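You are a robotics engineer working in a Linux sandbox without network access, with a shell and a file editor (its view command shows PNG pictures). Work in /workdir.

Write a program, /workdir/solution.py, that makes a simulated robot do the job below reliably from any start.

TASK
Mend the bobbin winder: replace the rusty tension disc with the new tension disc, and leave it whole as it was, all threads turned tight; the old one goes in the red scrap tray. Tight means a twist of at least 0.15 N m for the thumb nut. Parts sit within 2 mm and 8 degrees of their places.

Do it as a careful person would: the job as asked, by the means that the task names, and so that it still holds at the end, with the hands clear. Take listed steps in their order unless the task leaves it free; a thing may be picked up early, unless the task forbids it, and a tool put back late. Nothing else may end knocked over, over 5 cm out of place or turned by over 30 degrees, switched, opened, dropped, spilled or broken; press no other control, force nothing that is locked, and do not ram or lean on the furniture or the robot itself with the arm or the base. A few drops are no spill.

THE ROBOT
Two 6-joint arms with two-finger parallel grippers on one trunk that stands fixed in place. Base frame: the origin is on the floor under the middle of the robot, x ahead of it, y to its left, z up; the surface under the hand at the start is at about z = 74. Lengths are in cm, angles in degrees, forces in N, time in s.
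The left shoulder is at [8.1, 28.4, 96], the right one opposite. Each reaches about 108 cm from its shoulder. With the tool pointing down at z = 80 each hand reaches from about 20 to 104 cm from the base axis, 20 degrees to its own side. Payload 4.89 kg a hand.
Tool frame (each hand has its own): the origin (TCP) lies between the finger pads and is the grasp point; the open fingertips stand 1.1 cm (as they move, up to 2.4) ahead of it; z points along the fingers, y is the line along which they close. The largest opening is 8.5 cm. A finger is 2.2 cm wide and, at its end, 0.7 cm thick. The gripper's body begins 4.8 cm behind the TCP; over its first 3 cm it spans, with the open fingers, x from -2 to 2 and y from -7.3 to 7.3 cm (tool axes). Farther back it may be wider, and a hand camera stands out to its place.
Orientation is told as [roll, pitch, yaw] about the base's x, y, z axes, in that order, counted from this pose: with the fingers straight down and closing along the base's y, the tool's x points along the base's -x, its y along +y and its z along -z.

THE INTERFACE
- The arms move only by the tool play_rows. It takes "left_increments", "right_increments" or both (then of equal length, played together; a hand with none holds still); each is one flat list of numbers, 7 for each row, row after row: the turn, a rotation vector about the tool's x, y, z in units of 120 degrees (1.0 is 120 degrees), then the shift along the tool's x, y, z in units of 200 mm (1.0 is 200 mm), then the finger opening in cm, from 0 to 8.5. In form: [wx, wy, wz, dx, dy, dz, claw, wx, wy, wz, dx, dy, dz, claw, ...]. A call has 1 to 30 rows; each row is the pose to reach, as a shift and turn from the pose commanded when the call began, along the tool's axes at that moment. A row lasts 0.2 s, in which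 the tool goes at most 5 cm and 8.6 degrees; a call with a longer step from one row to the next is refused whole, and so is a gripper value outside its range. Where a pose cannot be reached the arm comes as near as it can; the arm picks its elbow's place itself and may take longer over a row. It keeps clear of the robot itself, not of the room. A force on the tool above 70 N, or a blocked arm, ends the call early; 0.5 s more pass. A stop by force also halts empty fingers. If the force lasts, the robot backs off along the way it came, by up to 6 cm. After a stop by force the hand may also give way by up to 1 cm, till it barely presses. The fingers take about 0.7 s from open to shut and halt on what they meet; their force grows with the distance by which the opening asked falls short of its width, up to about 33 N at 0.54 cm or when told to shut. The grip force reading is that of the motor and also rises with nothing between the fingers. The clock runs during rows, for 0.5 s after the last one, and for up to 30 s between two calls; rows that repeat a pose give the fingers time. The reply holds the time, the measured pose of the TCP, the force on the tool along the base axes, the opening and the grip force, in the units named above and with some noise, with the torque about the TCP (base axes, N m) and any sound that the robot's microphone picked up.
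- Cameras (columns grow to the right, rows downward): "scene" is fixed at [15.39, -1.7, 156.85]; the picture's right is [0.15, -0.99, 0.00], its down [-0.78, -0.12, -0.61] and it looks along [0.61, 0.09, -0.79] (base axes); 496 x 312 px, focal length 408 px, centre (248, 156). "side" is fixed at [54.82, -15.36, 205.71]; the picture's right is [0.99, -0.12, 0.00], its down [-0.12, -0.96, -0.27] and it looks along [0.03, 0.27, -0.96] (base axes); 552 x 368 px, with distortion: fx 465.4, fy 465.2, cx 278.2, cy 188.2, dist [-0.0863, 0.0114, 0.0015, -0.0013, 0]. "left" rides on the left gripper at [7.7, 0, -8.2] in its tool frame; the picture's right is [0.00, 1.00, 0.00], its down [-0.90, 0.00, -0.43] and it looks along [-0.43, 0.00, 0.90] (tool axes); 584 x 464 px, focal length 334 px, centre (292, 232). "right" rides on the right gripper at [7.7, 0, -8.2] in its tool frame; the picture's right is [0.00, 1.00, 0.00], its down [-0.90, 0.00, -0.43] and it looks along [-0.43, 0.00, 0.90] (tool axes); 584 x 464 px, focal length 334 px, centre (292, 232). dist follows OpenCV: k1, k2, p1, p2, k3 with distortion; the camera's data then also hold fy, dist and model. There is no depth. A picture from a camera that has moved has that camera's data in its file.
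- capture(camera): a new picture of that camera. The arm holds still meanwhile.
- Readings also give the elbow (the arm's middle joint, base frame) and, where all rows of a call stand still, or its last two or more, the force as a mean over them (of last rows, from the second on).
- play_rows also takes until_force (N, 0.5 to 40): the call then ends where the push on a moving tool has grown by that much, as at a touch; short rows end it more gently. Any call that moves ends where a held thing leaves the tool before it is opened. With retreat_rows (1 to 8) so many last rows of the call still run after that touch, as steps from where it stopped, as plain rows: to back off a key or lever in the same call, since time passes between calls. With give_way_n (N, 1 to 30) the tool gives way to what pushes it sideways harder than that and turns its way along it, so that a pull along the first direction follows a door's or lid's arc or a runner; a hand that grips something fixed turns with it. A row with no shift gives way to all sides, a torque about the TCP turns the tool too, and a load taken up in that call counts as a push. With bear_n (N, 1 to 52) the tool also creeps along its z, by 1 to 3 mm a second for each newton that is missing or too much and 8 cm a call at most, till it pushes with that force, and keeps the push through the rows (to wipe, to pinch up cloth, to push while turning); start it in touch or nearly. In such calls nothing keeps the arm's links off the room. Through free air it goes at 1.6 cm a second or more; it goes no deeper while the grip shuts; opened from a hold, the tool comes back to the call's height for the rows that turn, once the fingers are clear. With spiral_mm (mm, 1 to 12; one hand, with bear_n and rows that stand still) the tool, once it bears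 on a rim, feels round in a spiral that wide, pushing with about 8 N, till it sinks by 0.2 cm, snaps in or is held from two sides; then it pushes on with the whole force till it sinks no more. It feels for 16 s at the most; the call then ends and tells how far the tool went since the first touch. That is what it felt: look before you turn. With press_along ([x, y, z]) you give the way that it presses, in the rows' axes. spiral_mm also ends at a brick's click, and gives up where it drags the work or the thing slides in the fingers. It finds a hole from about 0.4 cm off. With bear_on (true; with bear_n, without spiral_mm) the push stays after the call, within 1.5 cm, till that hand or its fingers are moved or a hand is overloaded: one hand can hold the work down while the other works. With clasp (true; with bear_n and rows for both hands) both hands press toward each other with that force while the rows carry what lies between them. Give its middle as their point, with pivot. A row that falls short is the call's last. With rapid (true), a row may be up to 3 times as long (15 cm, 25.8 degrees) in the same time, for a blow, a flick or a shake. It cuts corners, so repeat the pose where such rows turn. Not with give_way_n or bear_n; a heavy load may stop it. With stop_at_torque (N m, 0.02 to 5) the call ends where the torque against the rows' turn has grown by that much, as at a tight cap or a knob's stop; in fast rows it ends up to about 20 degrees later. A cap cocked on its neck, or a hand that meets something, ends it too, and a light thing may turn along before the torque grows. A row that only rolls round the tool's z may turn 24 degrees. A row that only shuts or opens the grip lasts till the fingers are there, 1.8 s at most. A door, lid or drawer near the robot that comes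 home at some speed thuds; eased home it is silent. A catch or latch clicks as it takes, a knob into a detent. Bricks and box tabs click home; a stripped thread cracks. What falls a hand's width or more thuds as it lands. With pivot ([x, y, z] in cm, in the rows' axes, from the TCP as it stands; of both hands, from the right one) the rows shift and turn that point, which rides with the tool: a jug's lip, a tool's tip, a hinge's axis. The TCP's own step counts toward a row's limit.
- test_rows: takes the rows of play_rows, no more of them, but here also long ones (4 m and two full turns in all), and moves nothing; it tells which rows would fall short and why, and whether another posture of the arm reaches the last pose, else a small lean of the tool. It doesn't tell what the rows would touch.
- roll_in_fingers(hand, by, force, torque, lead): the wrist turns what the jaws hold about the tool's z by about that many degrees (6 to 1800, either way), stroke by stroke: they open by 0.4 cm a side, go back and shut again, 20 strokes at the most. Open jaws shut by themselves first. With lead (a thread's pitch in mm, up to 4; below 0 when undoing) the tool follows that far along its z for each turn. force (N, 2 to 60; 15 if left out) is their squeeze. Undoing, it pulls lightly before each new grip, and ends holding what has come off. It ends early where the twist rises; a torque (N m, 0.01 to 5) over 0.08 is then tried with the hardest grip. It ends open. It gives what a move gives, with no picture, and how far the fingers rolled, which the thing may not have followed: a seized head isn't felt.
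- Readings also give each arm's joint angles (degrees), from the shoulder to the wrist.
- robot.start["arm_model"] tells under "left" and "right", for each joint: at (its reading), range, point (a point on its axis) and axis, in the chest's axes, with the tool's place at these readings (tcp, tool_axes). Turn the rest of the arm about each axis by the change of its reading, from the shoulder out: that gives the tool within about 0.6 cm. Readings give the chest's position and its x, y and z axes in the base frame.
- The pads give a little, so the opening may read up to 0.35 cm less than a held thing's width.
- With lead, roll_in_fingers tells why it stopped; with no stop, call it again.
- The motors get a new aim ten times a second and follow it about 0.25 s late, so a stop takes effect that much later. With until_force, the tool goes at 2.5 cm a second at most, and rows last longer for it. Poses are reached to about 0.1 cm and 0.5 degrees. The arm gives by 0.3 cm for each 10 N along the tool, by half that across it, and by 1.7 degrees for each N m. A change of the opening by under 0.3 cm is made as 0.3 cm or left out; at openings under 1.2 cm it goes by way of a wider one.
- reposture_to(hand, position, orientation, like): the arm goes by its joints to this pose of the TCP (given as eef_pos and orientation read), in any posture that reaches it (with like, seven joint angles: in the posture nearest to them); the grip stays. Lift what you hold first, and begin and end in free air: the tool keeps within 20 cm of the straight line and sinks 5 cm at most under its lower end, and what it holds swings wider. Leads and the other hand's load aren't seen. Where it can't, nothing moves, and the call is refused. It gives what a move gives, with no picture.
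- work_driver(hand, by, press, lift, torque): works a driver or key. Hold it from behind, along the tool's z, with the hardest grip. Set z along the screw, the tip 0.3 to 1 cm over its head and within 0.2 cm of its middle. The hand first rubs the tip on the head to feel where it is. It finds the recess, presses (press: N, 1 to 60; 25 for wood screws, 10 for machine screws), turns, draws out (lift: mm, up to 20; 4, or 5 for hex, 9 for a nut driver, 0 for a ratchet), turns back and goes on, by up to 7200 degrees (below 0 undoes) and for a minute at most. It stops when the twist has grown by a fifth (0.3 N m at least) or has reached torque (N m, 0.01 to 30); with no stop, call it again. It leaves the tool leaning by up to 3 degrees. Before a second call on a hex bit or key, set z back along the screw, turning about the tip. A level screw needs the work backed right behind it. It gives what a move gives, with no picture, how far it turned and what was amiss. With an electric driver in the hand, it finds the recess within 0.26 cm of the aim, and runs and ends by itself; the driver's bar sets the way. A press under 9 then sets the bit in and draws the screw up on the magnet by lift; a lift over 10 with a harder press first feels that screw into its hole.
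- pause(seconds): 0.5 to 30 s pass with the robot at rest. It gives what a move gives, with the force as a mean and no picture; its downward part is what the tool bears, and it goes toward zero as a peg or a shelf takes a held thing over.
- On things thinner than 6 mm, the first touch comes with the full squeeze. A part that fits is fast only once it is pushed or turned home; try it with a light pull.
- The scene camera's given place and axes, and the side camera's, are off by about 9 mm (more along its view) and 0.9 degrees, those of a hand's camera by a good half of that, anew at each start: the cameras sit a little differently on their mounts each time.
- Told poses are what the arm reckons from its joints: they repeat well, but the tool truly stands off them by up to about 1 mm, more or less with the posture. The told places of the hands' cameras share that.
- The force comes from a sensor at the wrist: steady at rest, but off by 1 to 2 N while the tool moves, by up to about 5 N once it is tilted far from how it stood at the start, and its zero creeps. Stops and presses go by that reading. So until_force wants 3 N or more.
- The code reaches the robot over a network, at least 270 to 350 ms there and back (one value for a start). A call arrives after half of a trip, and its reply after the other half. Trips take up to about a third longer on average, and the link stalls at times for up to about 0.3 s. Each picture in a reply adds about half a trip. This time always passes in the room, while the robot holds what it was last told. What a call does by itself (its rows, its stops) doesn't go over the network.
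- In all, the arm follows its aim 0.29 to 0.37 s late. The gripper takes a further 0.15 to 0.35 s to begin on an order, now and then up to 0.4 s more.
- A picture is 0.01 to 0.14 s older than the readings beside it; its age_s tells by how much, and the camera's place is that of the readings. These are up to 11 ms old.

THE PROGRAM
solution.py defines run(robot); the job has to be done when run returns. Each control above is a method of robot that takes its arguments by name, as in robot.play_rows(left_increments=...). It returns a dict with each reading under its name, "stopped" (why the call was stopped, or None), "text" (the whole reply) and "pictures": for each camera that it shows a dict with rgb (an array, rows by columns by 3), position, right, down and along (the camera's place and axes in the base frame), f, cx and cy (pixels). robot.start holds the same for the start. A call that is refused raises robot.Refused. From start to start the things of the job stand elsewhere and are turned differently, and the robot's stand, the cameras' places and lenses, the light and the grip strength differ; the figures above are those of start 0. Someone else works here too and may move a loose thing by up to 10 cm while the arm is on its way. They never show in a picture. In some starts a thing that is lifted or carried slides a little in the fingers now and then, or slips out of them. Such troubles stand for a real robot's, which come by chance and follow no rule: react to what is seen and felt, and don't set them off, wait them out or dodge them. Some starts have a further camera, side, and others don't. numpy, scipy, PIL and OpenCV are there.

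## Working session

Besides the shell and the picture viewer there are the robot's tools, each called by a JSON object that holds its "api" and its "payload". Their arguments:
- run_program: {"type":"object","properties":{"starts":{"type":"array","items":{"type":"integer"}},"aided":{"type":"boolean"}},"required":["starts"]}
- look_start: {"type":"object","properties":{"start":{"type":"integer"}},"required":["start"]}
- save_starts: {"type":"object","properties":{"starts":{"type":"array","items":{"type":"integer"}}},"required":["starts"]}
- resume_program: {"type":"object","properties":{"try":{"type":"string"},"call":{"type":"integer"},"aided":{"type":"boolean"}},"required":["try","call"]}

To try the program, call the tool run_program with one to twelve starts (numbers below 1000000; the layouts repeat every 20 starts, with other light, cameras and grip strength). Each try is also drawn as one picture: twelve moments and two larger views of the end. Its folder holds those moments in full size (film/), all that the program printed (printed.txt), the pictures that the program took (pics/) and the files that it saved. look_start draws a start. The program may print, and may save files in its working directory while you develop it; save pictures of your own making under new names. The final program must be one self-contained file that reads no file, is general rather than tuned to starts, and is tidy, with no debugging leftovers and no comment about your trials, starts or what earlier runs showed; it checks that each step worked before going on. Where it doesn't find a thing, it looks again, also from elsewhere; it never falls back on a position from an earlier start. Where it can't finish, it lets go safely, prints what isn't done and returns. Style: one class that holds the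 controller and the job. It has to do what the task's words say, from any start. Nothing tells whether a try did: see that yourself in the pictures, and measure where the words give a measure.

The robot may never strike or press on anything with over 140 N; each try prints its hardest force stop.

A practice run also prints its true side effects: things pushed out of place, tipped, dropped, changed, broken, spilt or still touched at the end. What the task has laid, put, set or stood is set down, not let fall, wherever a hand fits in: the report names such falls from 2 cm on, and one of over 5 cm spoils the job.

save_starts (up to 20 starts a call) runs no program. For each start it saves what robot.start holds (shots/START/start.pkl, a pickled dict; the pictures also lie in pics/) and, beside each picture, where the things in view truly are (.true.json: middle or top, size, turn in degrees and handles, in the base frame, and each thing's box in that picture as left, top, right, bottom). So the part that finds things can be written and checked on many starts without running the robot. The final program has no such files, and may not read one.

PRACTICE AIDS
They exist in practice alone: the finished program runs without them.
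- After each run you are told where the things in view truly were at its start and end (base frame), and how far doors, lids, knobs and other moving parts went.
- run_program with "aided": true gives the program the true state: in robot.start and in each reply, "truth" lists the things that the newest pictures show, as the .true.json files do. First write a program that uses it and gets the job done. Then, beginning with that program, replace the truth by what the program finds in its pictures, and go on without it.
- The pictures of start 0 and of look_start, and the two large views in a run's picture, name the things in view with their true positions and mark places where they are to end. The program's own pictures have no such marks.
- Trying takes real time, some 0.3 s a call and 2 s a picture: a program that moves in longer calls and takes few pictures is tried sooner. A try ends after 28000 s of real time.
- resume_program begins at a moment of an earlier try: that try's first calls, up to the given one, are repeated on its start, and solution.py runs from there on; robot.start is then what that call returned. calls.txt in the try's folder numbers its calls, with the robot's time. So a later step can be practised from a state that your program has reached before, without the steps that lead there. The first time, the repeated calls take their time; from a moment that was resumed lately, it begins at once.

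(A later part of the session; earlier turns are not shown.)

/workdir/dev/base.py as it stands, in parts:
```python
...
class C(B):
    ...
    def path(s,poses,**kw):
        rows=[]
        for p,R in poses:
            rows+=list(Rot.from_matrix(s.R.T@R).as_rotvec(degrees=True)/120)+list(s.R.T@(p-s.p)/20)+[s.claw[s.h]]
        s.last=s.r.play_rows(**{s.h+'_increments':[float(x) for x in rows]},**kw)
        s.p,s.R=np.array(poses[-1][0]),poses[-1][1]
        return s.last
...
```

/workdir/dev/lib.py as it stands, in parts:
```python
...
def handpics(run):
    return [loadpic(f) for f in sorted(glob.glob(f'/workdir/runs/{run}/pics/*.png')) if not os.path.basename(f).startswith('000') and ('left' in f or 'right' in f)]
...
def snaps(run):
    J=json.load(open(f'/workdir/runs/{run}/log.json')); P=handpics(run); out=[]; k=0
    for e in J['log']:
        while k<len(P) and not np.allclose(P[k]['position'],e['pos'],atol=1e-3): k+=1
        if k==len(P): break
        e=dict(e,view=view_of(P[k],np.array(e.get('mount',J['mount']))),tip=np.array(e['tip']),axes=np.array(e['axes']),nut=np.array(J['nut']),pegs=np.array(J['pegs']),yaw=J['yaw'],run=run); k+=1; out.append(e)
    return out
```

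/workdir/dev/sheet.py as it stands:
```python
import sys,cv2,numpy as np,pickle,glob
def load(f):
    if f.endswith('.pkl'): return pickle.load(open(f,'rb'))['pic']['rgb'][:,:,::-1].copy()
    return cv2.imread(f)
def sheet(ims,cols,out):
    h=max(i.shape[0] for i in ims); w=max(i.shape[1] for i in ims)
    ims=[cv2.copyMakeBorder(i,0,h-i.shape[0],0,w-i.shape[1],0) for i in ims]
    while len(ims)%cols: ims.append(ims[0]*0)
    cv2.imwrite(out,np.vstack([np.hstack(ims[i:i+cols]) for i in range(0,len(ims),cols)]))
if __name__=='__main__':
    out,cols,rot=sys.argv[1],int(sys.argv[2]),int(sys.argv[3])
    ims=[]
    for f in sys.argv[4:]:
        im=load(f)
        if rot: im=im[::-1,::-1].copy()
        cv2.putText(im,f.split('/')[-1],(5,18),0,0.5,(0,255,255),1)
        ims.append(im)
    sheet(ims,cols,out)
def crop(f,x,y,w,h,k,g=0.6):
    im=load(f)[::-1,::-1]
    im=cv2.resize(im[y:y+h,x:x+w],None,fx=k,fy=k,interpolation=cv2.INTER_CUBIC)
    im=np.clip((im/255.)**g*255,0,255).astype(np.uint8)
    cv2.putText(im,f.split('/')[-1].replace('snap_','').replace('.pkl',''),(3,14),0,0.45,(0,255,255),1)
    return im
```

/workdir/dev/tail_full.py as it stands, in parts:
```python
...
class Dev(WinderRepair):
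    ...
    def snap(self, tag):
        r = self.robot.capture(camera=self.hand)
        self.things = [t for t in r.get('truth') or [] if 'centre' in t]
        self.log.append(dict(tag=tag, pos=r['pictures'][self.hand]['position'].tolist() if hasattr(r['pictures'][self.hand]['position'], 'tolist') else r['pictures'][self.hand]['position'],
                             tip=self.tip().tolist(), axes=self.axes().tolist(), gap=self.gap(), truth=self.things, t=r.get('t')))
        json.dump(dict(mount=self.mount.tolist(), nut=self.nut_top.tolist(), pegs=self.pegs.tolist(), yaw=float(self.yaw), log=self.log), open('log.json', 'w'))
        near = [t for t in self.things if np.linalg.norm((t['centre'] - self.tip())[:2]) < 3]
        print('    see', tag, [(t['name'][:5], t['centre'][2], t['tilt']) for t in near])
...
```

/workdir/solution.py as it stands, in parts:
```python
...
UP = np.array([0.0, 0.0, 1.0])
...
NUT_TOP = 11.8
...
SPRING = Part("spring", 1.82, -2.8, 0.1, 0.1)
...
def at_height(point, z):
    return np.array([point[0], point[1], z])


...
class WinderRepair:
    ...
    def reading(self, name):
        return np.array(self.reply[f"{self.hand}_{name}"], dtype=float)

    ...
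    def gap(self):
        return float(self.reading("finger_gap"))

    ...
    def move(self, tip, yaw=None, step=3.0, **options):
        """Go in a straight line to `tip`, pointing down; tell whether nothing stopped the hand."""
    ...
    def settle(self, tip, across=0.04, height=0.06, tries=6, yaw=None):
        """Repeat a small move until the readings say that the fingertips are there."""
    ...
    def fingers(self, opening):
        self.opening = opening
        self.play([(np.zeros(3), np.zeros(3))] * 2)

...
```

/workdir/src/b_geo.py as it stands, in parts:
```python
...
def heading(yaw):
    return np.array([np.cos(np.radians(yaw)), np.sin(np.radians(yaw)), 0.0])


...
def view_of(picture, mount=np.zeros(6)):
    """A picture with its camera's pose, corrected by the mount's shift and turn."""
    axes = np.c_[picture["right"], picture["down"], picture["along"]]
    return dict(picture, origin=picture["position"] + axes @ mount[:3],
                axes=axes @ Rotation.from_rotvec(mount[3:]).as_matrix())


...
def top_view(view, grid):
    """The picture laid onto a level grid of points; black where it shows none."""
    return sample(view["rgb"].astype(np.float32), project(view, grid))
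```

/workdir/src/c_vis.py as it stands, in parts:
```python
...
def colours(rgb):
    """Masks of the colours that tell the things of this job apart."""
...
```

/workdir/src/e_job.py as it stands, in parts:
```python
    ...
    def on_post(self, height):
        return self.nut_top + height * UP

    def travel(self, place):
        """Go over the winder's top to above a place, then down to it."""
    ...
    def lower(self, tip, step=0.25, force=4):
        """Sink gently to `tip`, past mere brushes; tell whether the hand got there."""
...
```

View /workdir/runs/013_start5/film.png

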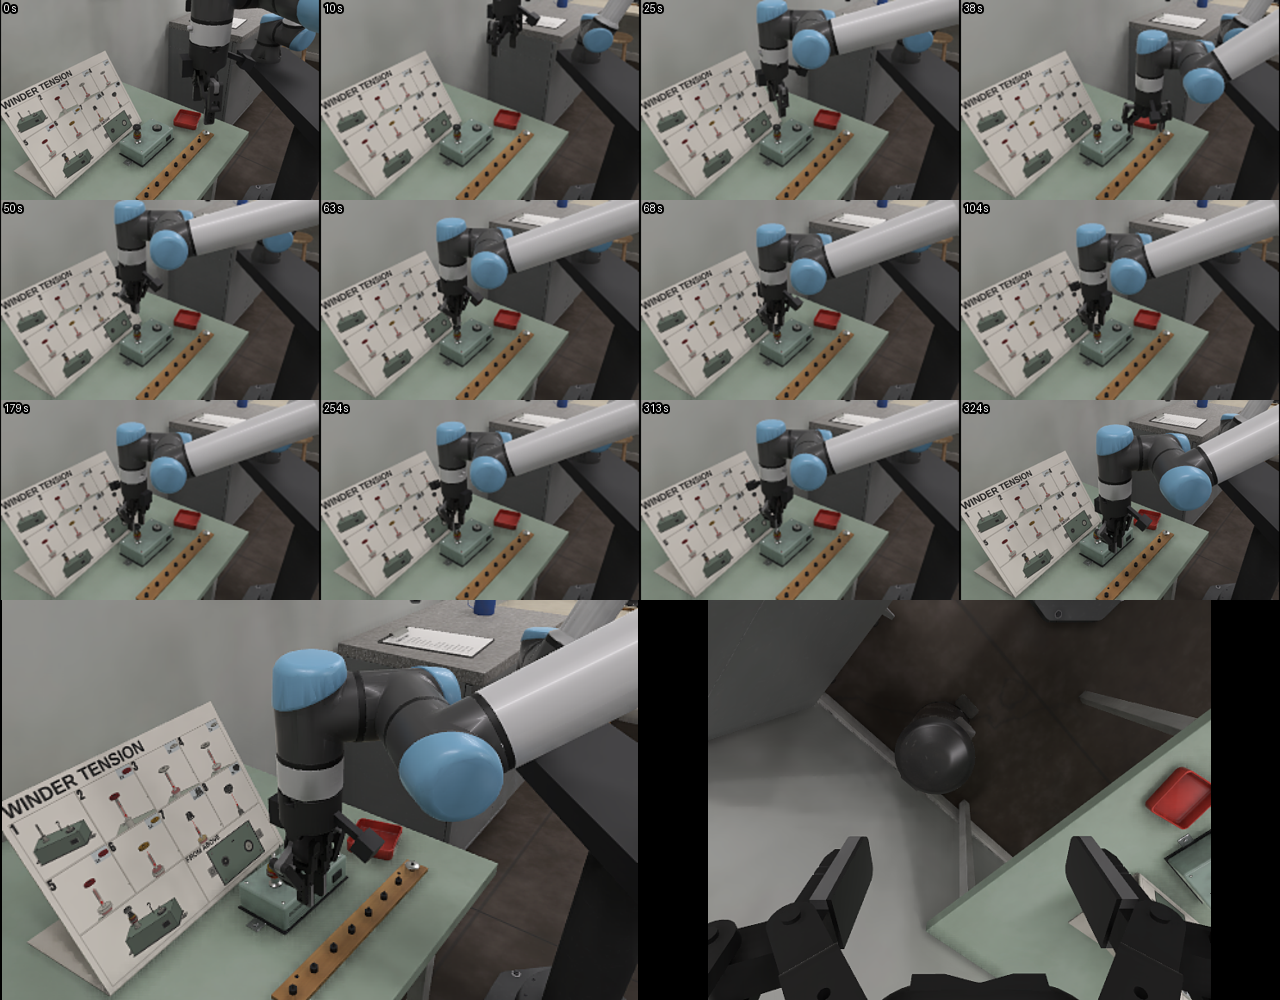

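```bash
cd /workdir; cat runs/013_start5/full.txt | tail -5| cut -c1-150; python3 -c "
import json; print(json.load(open('runs/013_start5/log.json'))['log'][-1]['truth'])"; ls runs/013_start5/pics | tail -4; python3 - <<'E'
import sys; sys.path.insert(0,'dev')
from sheet import *
f=sorted(glob.glob('runs/013_start5/pics/*.png'))[-2:]
sheet([load(f[0])[::-1,::-1].copy(),cv2.resize(load(f[1]),None,fx=1.48,fy=1.48)],2,'v/a.png')
E
sed -n 9,22p runs/013_start8/full.txt | cut -c1-150; grep -A5 "grip spring" runs/013_start4/full.txt | head -8 | cut -c1-150; grep -A3 "grip spring" runs/013_start14/full.txt | head -6 | cut -c1-150; grep -A5 "grip upper" runs/013_start13/full.txt | head -6 | cut -c1-150
```

```text
254 roll: e +0.08 +0.10 up +0.17 F [-1.  0.  0.] gap 3.76 yaw 134 
292 roll: e +0.03 +0.11 up +0.14 F [-0.  1.  0.] gap 3.76 yaw 134 
313 roll: e -0.01 +0.15 up +0.59 F [-1. -0. -0.] gap 2.48 yaw 144 it has come off its thread and is still held
  STOP 322.0 [72.6 29.4 88.7] 1.88 stopped in row 7 (left hand): the held thing left the tool; the commanded pose is now the measured one
    see failed []
[]
078_left.json
078_left.png
079_scene.json
079_scene.png
    see over peg thumb nut [('thumb', 77.8, 0)]
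316 parked thumb nut: e +0.00 +0.04 up +0.02 F [ 0. -1.  2.] gap 2.47 yaw -45 
    see on peg thumb nut [('thumb', 76.4, 0)]
332 grip spring: e -0.02 -0.03 up +0.00 F [1. 0. 0.] gap 2.81 yaw -45 
  STOP 336.5 [69.9  7.6 84.5] 1.27 stopped in row 6 (left hand): the held thing left the tool; the commanded pose is now the measured one
340 failed spring: e -0.04 -0.06 up +0.87 F [1. 0. 1.] gap 1.39 yaw -45 stopped in row 3 
348 grip spring: e +0.04 -0.02 up +0.02 F [0. 1. 0.] gap 2.81 yaw -45 
  STOP 352.6 [69.9  7.6 84.5] 1.2 stopped in row 6 (left hand): the held thing left the tool; the commanded pose is now the measured one
356 failed spring: e -0.05 -0.04 up +1.09 F [ 1. -0.  0.] gap 1.27 yaw -45 stopped in row 3 
374 grip spring: e +0.03 +0.04 up +0.04 F [ 0. -1. -0.] gap 2.88 yaw -45 
  STOP 377.3 [69.9  7.6 84.4] 0.65 stopped in row 6 (left hand): the held thing left the tool; the commanded pose is now the measured one
  STOP 381.4 [69.9  7.6 83.8] 1.44 stopped in row 2 (left hand): the held thing left the tool; the commanded pose is now the measured one
383 failed spring: e +0.02 +0.01 up +0.76 F [ 0. -0.  2.] gap 1.44 yaw -45 stopped in row 3 
397 grip spring: e -0.04 +0.02 up -0.01 F [ 0. -1.  1.] gap 2.88 yaw -45 
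345 grip spring: e -0.02 +0.01 up +0.02 F [-0.  0.  0.] gap 2.75 yaw -45 
353 failed spring: e -0.02 -0.02 up +0.77 F [0. 0. 1.] gap 1.39 yaw -45 stopped in row 3 
366 grip spring: e +0.04 -0.02 up +0.00 F [-0.  0. -0.] gap 2.79 yaw -45 
    see lifted spring [('tensi', 82.0, 0), ('felt ', 82.4, 0), ('brass', 82.8, 0), ('tensi', 85.1, 0), ('rusty', 81.7, 180)]
    see over peg spring [('tensi', 77.7, 0)]
385 parked spring: e +0.04 -0.04 up +0.11 F [0. 0. 2.] gap 1.73 yaw -45 
    see on peg spring [('tensi', 76.4, 0)]
410 grip brass washer: e -0.01 +0.06 up -0.03 F [ 0. -0.  0.] gap 3.37 yaw -45 
338 grip spring: e -0.04 +0.02 up -0.00 F [-0. -0.  0.] gap 2.81 yaw -46 
345 failed spring: e -0.03 -0.00 up +0.45 F [-1. -0.  0.] gap 1.56 yaw -47 stopped in row 3 
354 grip spring: e +0.04 +0.01 up -0.02 F [-0. -1.  0.] gap 2.76 yaw -46 
    see lifted spring [('tensi', 82.0, 0), ('felt ', 82.4, 0), ('brass', 82.8, 0), ('tensi', 85.1, 0), ('rusty', 81.7, 180)]
    see over peg spring [('tensi', 77.8, 0)]
371 parked spring: e +0.00 -0.01 up +0.05 F [ 0. -0.  1.] gap 1.75 yaw -47 
473 grip upper disc: e +0.04 +0.03 up +0.01 F [-0. -0. -0.] gap 3.6 yaw -45 
  STOP 476.9 [73.5 11.2 83.7] 2.01 stopped in row 8 (left hand): the held thing left the tool; the commanded pose is now the measured one
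481 failed upper disc: e -0.03 +0.03 up +0.39 F [ 0. -0.  1.] gap 2.01 yaw -45 stopped in row 3 
500 grip upper disc: e +0.01 -0.02 up -0.01 F [-0. -1. -0.] gap 3.6 yaw -45 
    see lifted upper disc [('tensi', 84.8, 1), ('rusty', 81.7, 180)]
    see over peg upper disc [('tensi', 77.2, 0)]
```

View /workdir/v/a.png

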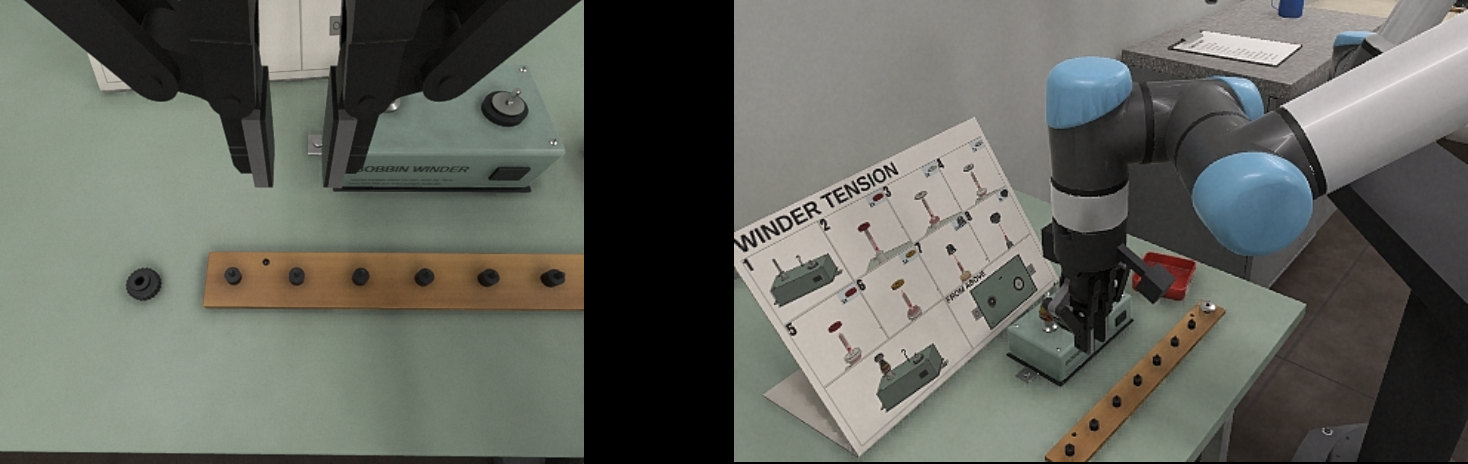

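```bash
cd /workdir
cat > dev/exp.sh <<'E'
# usage: exp.sh RUN tailfile  -> solution.py with the state of RUN and tail's experiment(job)
cd /workdir
python3 - $1 > /tmp/state.py <<'P'
import json,sys,pickle,re
J=json.load(open(f'runs/{sys.argv[1]}/log.json'))
m=pickle.load(open('shots/0/start.pkl','rb'))['arm_model']
print(f'''
def run(robot):
    job = Dev(robot); robot.start.setdefault('arm_model', {m!r})
    job.mount, job.nut_top, job.pegs, job.yaw = np.array({J['mount']}), np.array({J['nut']}), np.array({J['pegs']}), {J['yaw']}
    job.hand = 'left' if job.nut_top[1] > 0 else 'right'; job.table = job.nut_top[2] - NUT_TOP
    job.opening = job.gap() - (0.6 if job.reading('grip_force') > 8 else 0)
    if hasattr(job, 'restore'): job.restore()
    experiment(job)
''')
P
sed '/^def run/,$d' dev/tail_full.py > /tmp/t.py; cat src/*.py /tmp/t.py $2 /tmp/state.py > solution.py; python3 -m py_compile solution.py
E
cat > dev/x1.py <<'E'
def experiment(job):
    job.snap('begin')
    for dz, sq in ((.1,.6),(.1,.6),(.03,.6),(-.03,.6),(-.1,.6),(.1,.2),(.03,.2),(.2,.6),(.2,.2),(.5,.8),(.5,.4),(-.03,.6),(-.03,.2)):
        tip = job.on_post(SPRING.foot + dz)
        job.travel(at_height(tip, job.nut_top[2] + .3)); job.fingers(2.9)
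        job.lower(tip + .15 * UP, .4); job.settle(tip, .05, .025, 5)
        z0, f0 = job.tip()[2] - job.nut_top[2] - SPRING.foot, job.reading('wrist_force')
        job.fingers(1.82 - sq); job.fingers(1.82 - sq)
        z1, f1, g, gf = job.tip()[2] - job.nut_top[2] - SPRING.foot, job.reading('wrist_force'), job.gap(), job.reading('grip_force')
        job.move(job.tip() + 1.2 * UP, step=.3, until_force=15)
        t = [(t['name'][:9], t['centre'][2], t['tilt']) for t in job.robot.capture(camera=job.hand)['truth'] if 'spring' in t['name'] or 'brass' in t['name']]
        print(f"dz {dz} sq {sq} z {z0:.2f}->{z1:.2f} F {f0}->{f1} gap {g} gf {gf} | gap {job.gap()} {t}")
        if job.gap() > 1.6: job.lower(tip + .1 * UP)
        job.fingers(2.9)
E
sh dev/exp.sh 013_start8 dev/x1.py; awk '$2>316 && $2<330' runs/013_start8/calls.txt
```

```text
63 317.6 s play_rows
64 318.9 s play_rows
65 319.3 s capture
66 321.4 s play_rows
67 323.8 s play_rows
68 325.2 s play_rows
69 326.9 s play_rows
70 329.7 s play_rows
```

{"api": "resume_program", "payload": {"try": "013_start8", "call": 65, "aided": true}}

```text
start 8: the program ran to its end; ended at 562 s after 152 calls; force stops 0; side effects: none; picture: runs/014_start8/film.png
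truly, at the start (base frame, cm): tension disc middle [45.0, 1.9, 75.9], turned -135.0 degrees; tension disc middle [69.9, 7.6, 82.0], turned -135.0 degrees; brass washer middle [69.9, 7.6, 82.8], turned -135.0 degrees; tension spring middle [69.9, 7.6, 83.7], turned -135.0 degrees; thumb nut middle [69.9, 7.6, 85.1], turned -135.0 degrees; rusty tension disc middle [69.9, 7.6, 81.7], turned -135.0 degrees; red scrap tray top [50.8, -4.7, 74.4], turned -45.0 degrees; winder leaflet middle [81.0, -12.5, 87.3], turned -132.0 degrees; scrap tray middle [50.8, -4.7, 75.2], turned -135.0 degrees
truly, at the end (base frame, cm): tension disc middle [45.0, 1.9, 75.9], turned -135.0 degrees; tension disc middle [69.9, 7.6, 82.0], turned -134.0 degrees; felt washer middle [69.9, 7.6, 82.4], turned -134.0 degrees; brass washer middle [69.9, 7.6, 82.8], turned -134.0 degrees; tension spring middle [69.9, 7.7, 83.7], turned -120.0 degrees; thumb nut middle [65.4, 22.3, 76.4], turned -135.0 degrees; rusty tension disc middle [69.9, 7.6, 81.7], turned -134.0 degrees; red scrap tray top [50.8, -4.7, 74.4], turned -45.0 degrees; winder leaflet middle [81.0, -12.5, 87.3], turned -132.0 degrees; scrap tray middle [50.8, -4.7, 75.2], turned -135.0 degrees
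)]
  STOP 356.7 [70.   7.7 84.4] 0.91 stopped in row 6 (left hand): the held thing left the tool; the commanded pose is now the measured one
dz 0.1 sq 0.6 z 0.09->0.14 F [ 0.  -0.6  0.6]->[ 0.8 -0.3  2.1] gap 1.8 gf 19.5 | gap 0.91 [('brass was', 82.8, 0), ('tension s', 83.7, 0)]
dz 0.03 sq 0.6 z 0.03->0.05 F [-0.4 -0.8  0.3]->[-0.4 -1.3  0.4] gap 1.8 gf 21.0 | gap 1.8 [('brass was', 82.8, 0), ('tension s', 84.9, 0)]
dz -0.03 sq 0.6 z -0.03->0.03 F [-0.4 -0.7  0.5]->[-0.5 -0.7  2.5] gap 1.8 gf 21.1 | gap 1.8 [('brass was', 82.8, 0), ('tension s', 84.8, 1)]
dz -0.1 sq 0.6 z -0.09->0.04 F [0.1 0.1 1.5]->[-1.   0.3  5.9] gap 1.8 gf 20.9 | gap 1.8 [('brass was', 82.8, 0), ('tension s', 84.8, 1)]
  STOP 428.3 [69.9  7.6 83.1] 1.75 stopped in row 2 (left hand): the held thing left the tool; the commanded pose is now the measured one
  STOP 430.0 [69.9  7.7 84.3] 2.21 stopped in row 6 (left hand): the held thing left the tool; the commanded pose is now the measured one
dz 0.1 sq 0.2 z 0.09->0.12 F [ 1.  -0.7  0.3]->[0.5 0.3 1.3] gap 1.75 gf 2.6 | gap 2.21 [('brass was', 82.8, 0), ('tension s', 83.7, 0)]
dz 0.03 sq 0.2 z 0.01->0.05 F [0.7 0.  0.2]->[ 0.3 -0.4  0.5] gap 1.8 gf 21.0 | gap 1.8 [('brass was', 82.8, 0), ('tension s', 84.9, 0)]
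  STOP 474.8 [69.9  7.6 84.4] 1.25 stopped in row 6 (left hand): the held thing left the tool; the commanded pose is now the measured one
dz 0.2 sq 0.6 z 0.15->0.27 F [ 0.2 -0.4  0. ]->[ 0.3 -0.3  2.7] gap 1.68 gf 20.8 | gap 1.25 [('brass was', 82.8, 0), ('tension s', 83.7, 0)]
dz 0.2 sq 0.2 z 0.19->0.20 F [0.6 0.5 0.8]->[0.8 0.6 0.7] gap 1.73 gf 2.5 | gap 1.73 [('brass was', 82.8, 0), ('tension s', 84.8, 0)]
  STOP 511.0 [70.   7.7 84.8] 1.03 stopped in row 6 (left hand): the held thing left the tool; the commanded pose is now the measured one
dz 0.5 sq 0.8 z 0.59->0.64 F [ 0.4 -0.2  0.2]->[ 0.1 -0.2  2.9] gap 1.51 gf 18.6 | gap 1.03 [('brass was', 82.8, 0), ('tension s', 83.7, 0)]
  STOP 525.2 [69.9  7.6 84.7] 1.44 stopped in row 6 (left hand): the held thing left the tool; the commanded pose is now the measured one
dz 0.5 sq 0.4 z 0.50->0.52 F [ 0.3 -0.1  0.9]->[0.6 0.1 1.4] gap 1.56 gf 19.8 | gap 1.44 [('brass was', 82.8, 0), ('tension s', 83.7, 0)]
dz -0.03 sq 0.6 z -0.04->0.05 F [ 0.  -0.2  0.4]->[ 0.  -0.6  2.3] gap 1.8 gf 21.4 | gap 1.8 [('brass was', 82.8, 0), ('tension s', 84.8, 0)]
dz -0.03 sq 0.2 z -0.01->0.03 F [ 0.3  0.6 -0.5]->[0.2 0.7 2.6] gap 1.8 gf 17.0 | gap 1.8 [('brass was', 82.8, 0), ('tension s', 84.8, 0)]
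```

```bash
cd /workdir; cat > dev/t8.py <<'E'
from lib import *
rows=[]
for d in sorted(sum([glob.glob(f'/workdir/runs/{p}*/log.json') for p in sys.argv[1:]],[])):
    J=json.load(open(d)); run=d.split('/')[-2]
    for e in J['log']:
        if not e['tag'].startswith(('over','blocked','lifted','fetched')): continue
        tip=np.array(e['tip']); A=np.array(e['axes'])
        c=[t for t in e['truth'] if np.linalg.norm(np.array(t['centre'])-tip)<1.5]
        if not c: continue
        t=min(c,key=lambda t:np.linalg.norm(np.array(t['centre'])-tip-0.5*UP))
        o=A.T@(np.array(t['centre'])-tip); tilt=min(t['tilt'],180-t['tilt'])
        rows.append((e['tag'],run,o[0],o[1],-o[2],tilt,e['gap']))
for tag in sorted({r[0] for r in rows}):
    R=[r for r in rows if r[0]==tag]; m=np.median([r[2:6] for r in R],axis=0)
    print(tag,len(R),m.round(2),[(r[1][4:],round(r[2],2),round(r[4],2),r[5]) for r in R if abs(r[2]-m[0])>.17 or abs(r[4]-m[2])>.17 or r[5]>3])
E
cd dev; python3 t8.py 011 012 013 | sed 's/np.float64//g'
```

```text
blocked brass washer 1 [-0.1  -0.05  0.57  0.  ] []
blocked felt washer 4 [-0.03 -0.05  0.55  0.  ] [('start13', (0.01), (0.98), 0)]
blocked new disc 1 [-0.08 -0.05  0.59  1.  ] []
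blocked upper disc 1 [-0.1  -0.01  0.49  0.  ] []
fetched brass washer 8 [ 0.02 -0.02  0.55  0.5 ] []
fetched felt washer 7 [-0.04 -0.    0.54  0.  ] [('start10', (-0.22), (0.41), 0)]
fetched new disc 7 [ 0.03 -0.03  0.5   0.  ] []
fetched spring 8 [ 0.02 -0.02  1.05  0.  ] []
fetched thumb nut 8 [ 0.05 -0.02  0.34  0.  ] []
fetched upper disc 7 [ 0.08 -0.03  0.5   0.  ] [('start12', (-0.11), (0.52), 0), ('start10', (-0.15), (0.51), 0)]
lifted brass washer 15 [ 0.02 -0.01  0.36  0.  ] []
lifted felt washer 15 [ 0.06 -0.02  0.07  0.  ] [('start10', (-0.14), (0.13), 0)]
lifted rusty disc 15 [0.04 0.01 0.44 1.  ] []
lifted spring 15 [ 0.04 -0.02  0.65  0.  ] []
lifted upper disc 19 [ 0.04 -0.01  0.2   0.  ] []
over peg brass washer 15 [ 0.04 -0.01  0.37  0.  ] [('start0', (0.01), (0.18), 0)]
over peg felt washer 15 [ 0.03 -0.    0.1   0.  ] [('start12', (-0.16), (0.02), 0)]
over peg spring 15 [ 0.04 -0.    0.63  0.  ] []
over peg thumb nut 15 [ 0.02 -0.02  0.27  0.  ] [('start0', (-0.02), (0.08), 0), ('start9', (0.04), (0.05), 0)]
over peg upper disc 15 [ 0.02 -0.01  0.21  0.  ] []
over post brass washer 8 [-0.03 -0.    0.55  0.  ] []
over post felt washer 8 [-0.02 -0.03  0.51  0.  ] [('start9', (0.02), (0.72), 0), ('start10', (-0.19), (0.4), 1), ('start13', (-0.04), (1.0), 0)]
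over post new disc 8 [ 0.02 -0.04  0.54  0.  ] []
over post nut 8 [ 0.03 -0.    0.33  0.  ] []
over post spring 8 [ 0.01 -0.03  1.03  0.  ] []
over post upper disc 8 [ 0.05 -0.03  0.52  0.  ] []
```

```bash
cd /workdir; cat > dev/t9.py <<'E'
from lib import *
ims=[]
for run,i,z in (('013_start3',3,5.5),('013_start3',0,0.0)):
    J=json.load(open(f'/workdir/runs/{run}/log.json')); P=handpics(run); v=view_of(P[i],np.array(J['mount'])); nut=np.array(J['nut'])
    f,l=heading(J['yaw']),heading(J['yaw']+90)
    c=0.05 if z else 0.1
    a=np.arange(8,-24,-c) if z else np.arange(30,-40,-c); b=np.arange(8,-16,-c) if z else np.arange(20,-40,-c)
    A,B=np.meshgrid(a,b); G=at_height(nut,nut[2]-NUT_TOP+z)+A[...,None]*l+B[...,None]*f
    im=np.ascontiguousarray(top_view(v,G).astype('u1')[:,:,::-1])
    st=4 if z else 10
    for t in range(-40,41,st):
        x=int((a[0]-t)/c); y=int((b[0]-t)/c)
        cv2.line(im,(x,0),(x,2000),(255,255,0),1); cv2.line(im,(0,y),(2000,y),(255,255,0),1); cv2.putText(im,str(t),(x+2,12),0,.4,(0,255,255)); cv2.putText(im,str(t),(2,y-2),0,.4,(0,255,255))
    ims.append(im)
sheet(ims,2,'/workdir/v/a.png')
# tray and leaflet in the post frame
for s in range(20):
    T=[]
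    for f in glob.glob(f'/workdir/shots/{s}/**/*.true.json',recursive=True): T+=json.load(open(f))['things']
    g=lambda n:[t for t in T if t['name']==n]
    n=np.array(g('thumb nut')[0]['centre']); y=-45 if n[1]>0 else -90
    print(s,[((np.array(g(k)[0]['centre'])-n)@np.c_[heading(y+90),heading(y)]).round(0).tolist() if g(k) else None for k in('scrap tray','winder leaflet')],end='; ')
E
cd dev; python3 t9.py
```

```text
0 [[-24.0, -3.0], [-10.0, 17.0]]; 1 [[-24.0, -4.0], [-4.0, 24.0]]; 2 [[-26.0, 4.0], [-1.0, 27.0]]; 3 [[-23.0, 3.0], [-6.0, 23.0]]; 4 [[-25.0, 0.0], None]; 5 [[-25.0, -4.0], None]; 6 [[-23.0, 1.0], [-6.0, 27.0]]; 7 [[-26.0, -3.0], [-11.0, 18.0]]; 8 [[-22.0, -5.0], [-6.0, 22.0]]; 9 [[-26.0, 1.0], None]; 10 [[-24.0, 2.0], None]; 11 [[-25.0, 9.0], None]; 12 [[-23.0, -2.0], [-7.0, 26.0]]; 13 [[-22.0, 3.0], [-9.0, 22.0]]; 14 [[-22.0, 0.0], [7.0, 20.0]]; 15 [[-22.0, 7.0], None]; 16 [[-23.0, -3.0], [-7.0, 26.0]]; 17 [[-26.0, 1.0], [-0.0, 23.0]]; 18 [[-23.0, -2.0], None]; 19 [[-23.0, 3.0], [-2.0, 22.0]]; 
```

View /workdir/v/a.png

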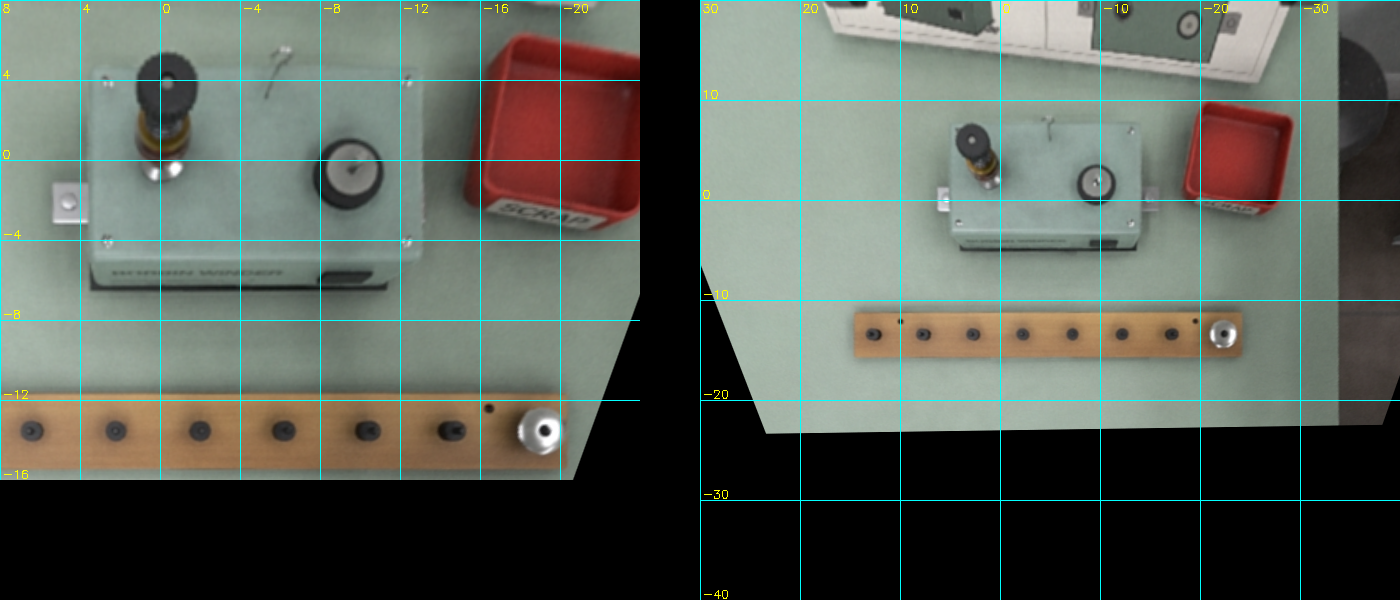

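```bash
cd /workdir
cat > dev/t10.py <<'E'
from lib import *
import collections
S=collections.defaultdict(list)
tops={'spring':(-2.8,.8),'brass washer':(-3.2,.72),'felt washer':(-3.6,.8),'upper disc':(-3.95,.8),'rusty disc':(-4.2,.72)}
own={'new disc':(-3.95,.8),'upper disc':(-3.6,.8),'felt washer':(-3.2,.72),'brass washer':(-2.8,.8)}
def col(v,c,r,yaw,span=70):
    pts=np.array([[c-rr*heading(yaw+a) for a in np.linspace(-span,span,15)] for rr in (r-.1,r,r+.1)])
    p=top_view(v,pts).reshape(-1,3); t=p.sum(1)+6
    return np.median((p[:,0]-p[:,1])/t),np.median((p[:,1]-p[:,2])/t),np.median(t),colours(p)['wood'].mean()
for d in sorted(sum([glob.glob(f'/workdir/runs/{p}*/log.json') for p in ('011','012','013')],[])):
    run=d.split('/')[-2]
    for e in snaps(run):
        w=e['tag'].split(' ')
        if w[0]=='lifted':
            z,r=tops[e['tag'][7:]]; n=sum(t['centre'][2]>e['tip'][2]-1 and np.linalg.norm((t['centre']-e['tip'])[:2])<1 for t in e['truth'])
            S[e['tag']+str(n)].append(col(e['view'],e['nut']+z*UP,r,e['yaw']))
        if e['tag'].startswith('on post') and e['tag'][8:] in own:
            z,r=own[e['tag'][8:]]; S[e['tag']].append(col(e['view'],e['nut']+z*UP,r,e['yaw']))
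        if e['tag'].startswith('on peg'):
            k=np.linalg.norm(e['pegs']-e['tip'],axis=1).argmin()
            S[e['tag']].append(col(e['view'],e['pegs'][k]+.35*UP,.8,e['yaw'],170))
            S['empty peg'].append(col(e['view'],e['pegs'][k-1]+.35*UP,.8,e['yaw'],170))
        if e['tag']=='in tray':
            c=at_height(e['tip'],e['nut'][2]-NUT_TOP+.6)
            S['rust in tray'].append(col(e['view'],c,.8,e['yaw'],170)); S['tray'].append(col(e['view'],c,2.2,e['yaw'],170))
for k in sorted(S):
    a=np.array(S[k]); print(f'{k:24s}{len(a):3d}',' '.join(f'{n} {a[:,i].min():.2f}..{a[:,i].max():.2f}' for i,n in enumerate(('rg','gb','sum','wood'))))
E
cd dev; python3 t10.py
```

```text
empty peg                75 rg 0.08..0.14 gb 0.10..0.13 sum 141.24..341.91 wood 0.76..0.91
lifted brass washer1     15 rg 0.50..0.56 gb -0.04..-0.01 sum 86.42..171.17 wood 0.00..0.00
lifted felt washer1      15 rg -0.01..0.04 gb -0.01..0.03 sum 165.06..280.17 wood 0.00..0.00
lifted rusty disc1       15 rg 0.49..0.55 gb -0.04..-0.01 sum 109.36..210.50 wood 0.00..0.00
lifted spring1           15 rg 0.10..0.16 gb 0.27..0.29 sum 102.26..178.86 wood 0.00..0.00
lifted upper disc1       15 rg 0.19..0.25 gb 0.08..0.10 sum 119.04..229.18 wood 0.00..0.91
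lifted upper disc2        4 rg -0.01..0.02 gb 0.00..0.02 sum 223.69..323.18 wood 0.00..0.00
on peg brass washer      15 rg 0.09..0.16 gb 0.25..0.27 sum 147.78..279.01 wood 0.00..0.00
on peg felt washer       15 rg 0.50..0.56 gb -0.04..-0.02 sum 113.06..211.62 wood 0.00..0.00
on peg spring            15 rg -0.02..0.05 gb -0.02..0.03 sum 112.03..202.53 wood 0.13..0.29
on peg thumb nut         15 rg -0.02..0.04 gb -0.02..0.01 sum 63.80..132.61 wood 0.00..0.02
on peg upper disc        15 rg -0.02..0.03 gb -0.01..0.02 sum 248.93..462.97 wood 0.00..0.00
on post brass washer     13 rg 0.09..0.14 gb 0.25..0.27 sum 143.78..291.28 wood 0.00..0.00
on post felt washer      13 rg 0.48..0.55 gb -0.04..-0.02 sum 126.67..237.41 wood 0.00..0.00
on post new disc         13 rg -0.02..0.02 gb -0.01..0.02 sum 213.00..401.70 wood 0.00..0.00
on post upper disc       13 rg -0.02..0.02 gb -0.01..0.02 sum 237.58..383.44 wood 0.00..0.00
rust in tray             13 rg 0.20..0.25 gb 0.08..0.11 sum 130.34..241.71 wood 0.00..0.47
tray                     13 rg 0.32..0.39 gb 0.00..0.03 sum 160.09..289.13 wood 0.00..0.00
```

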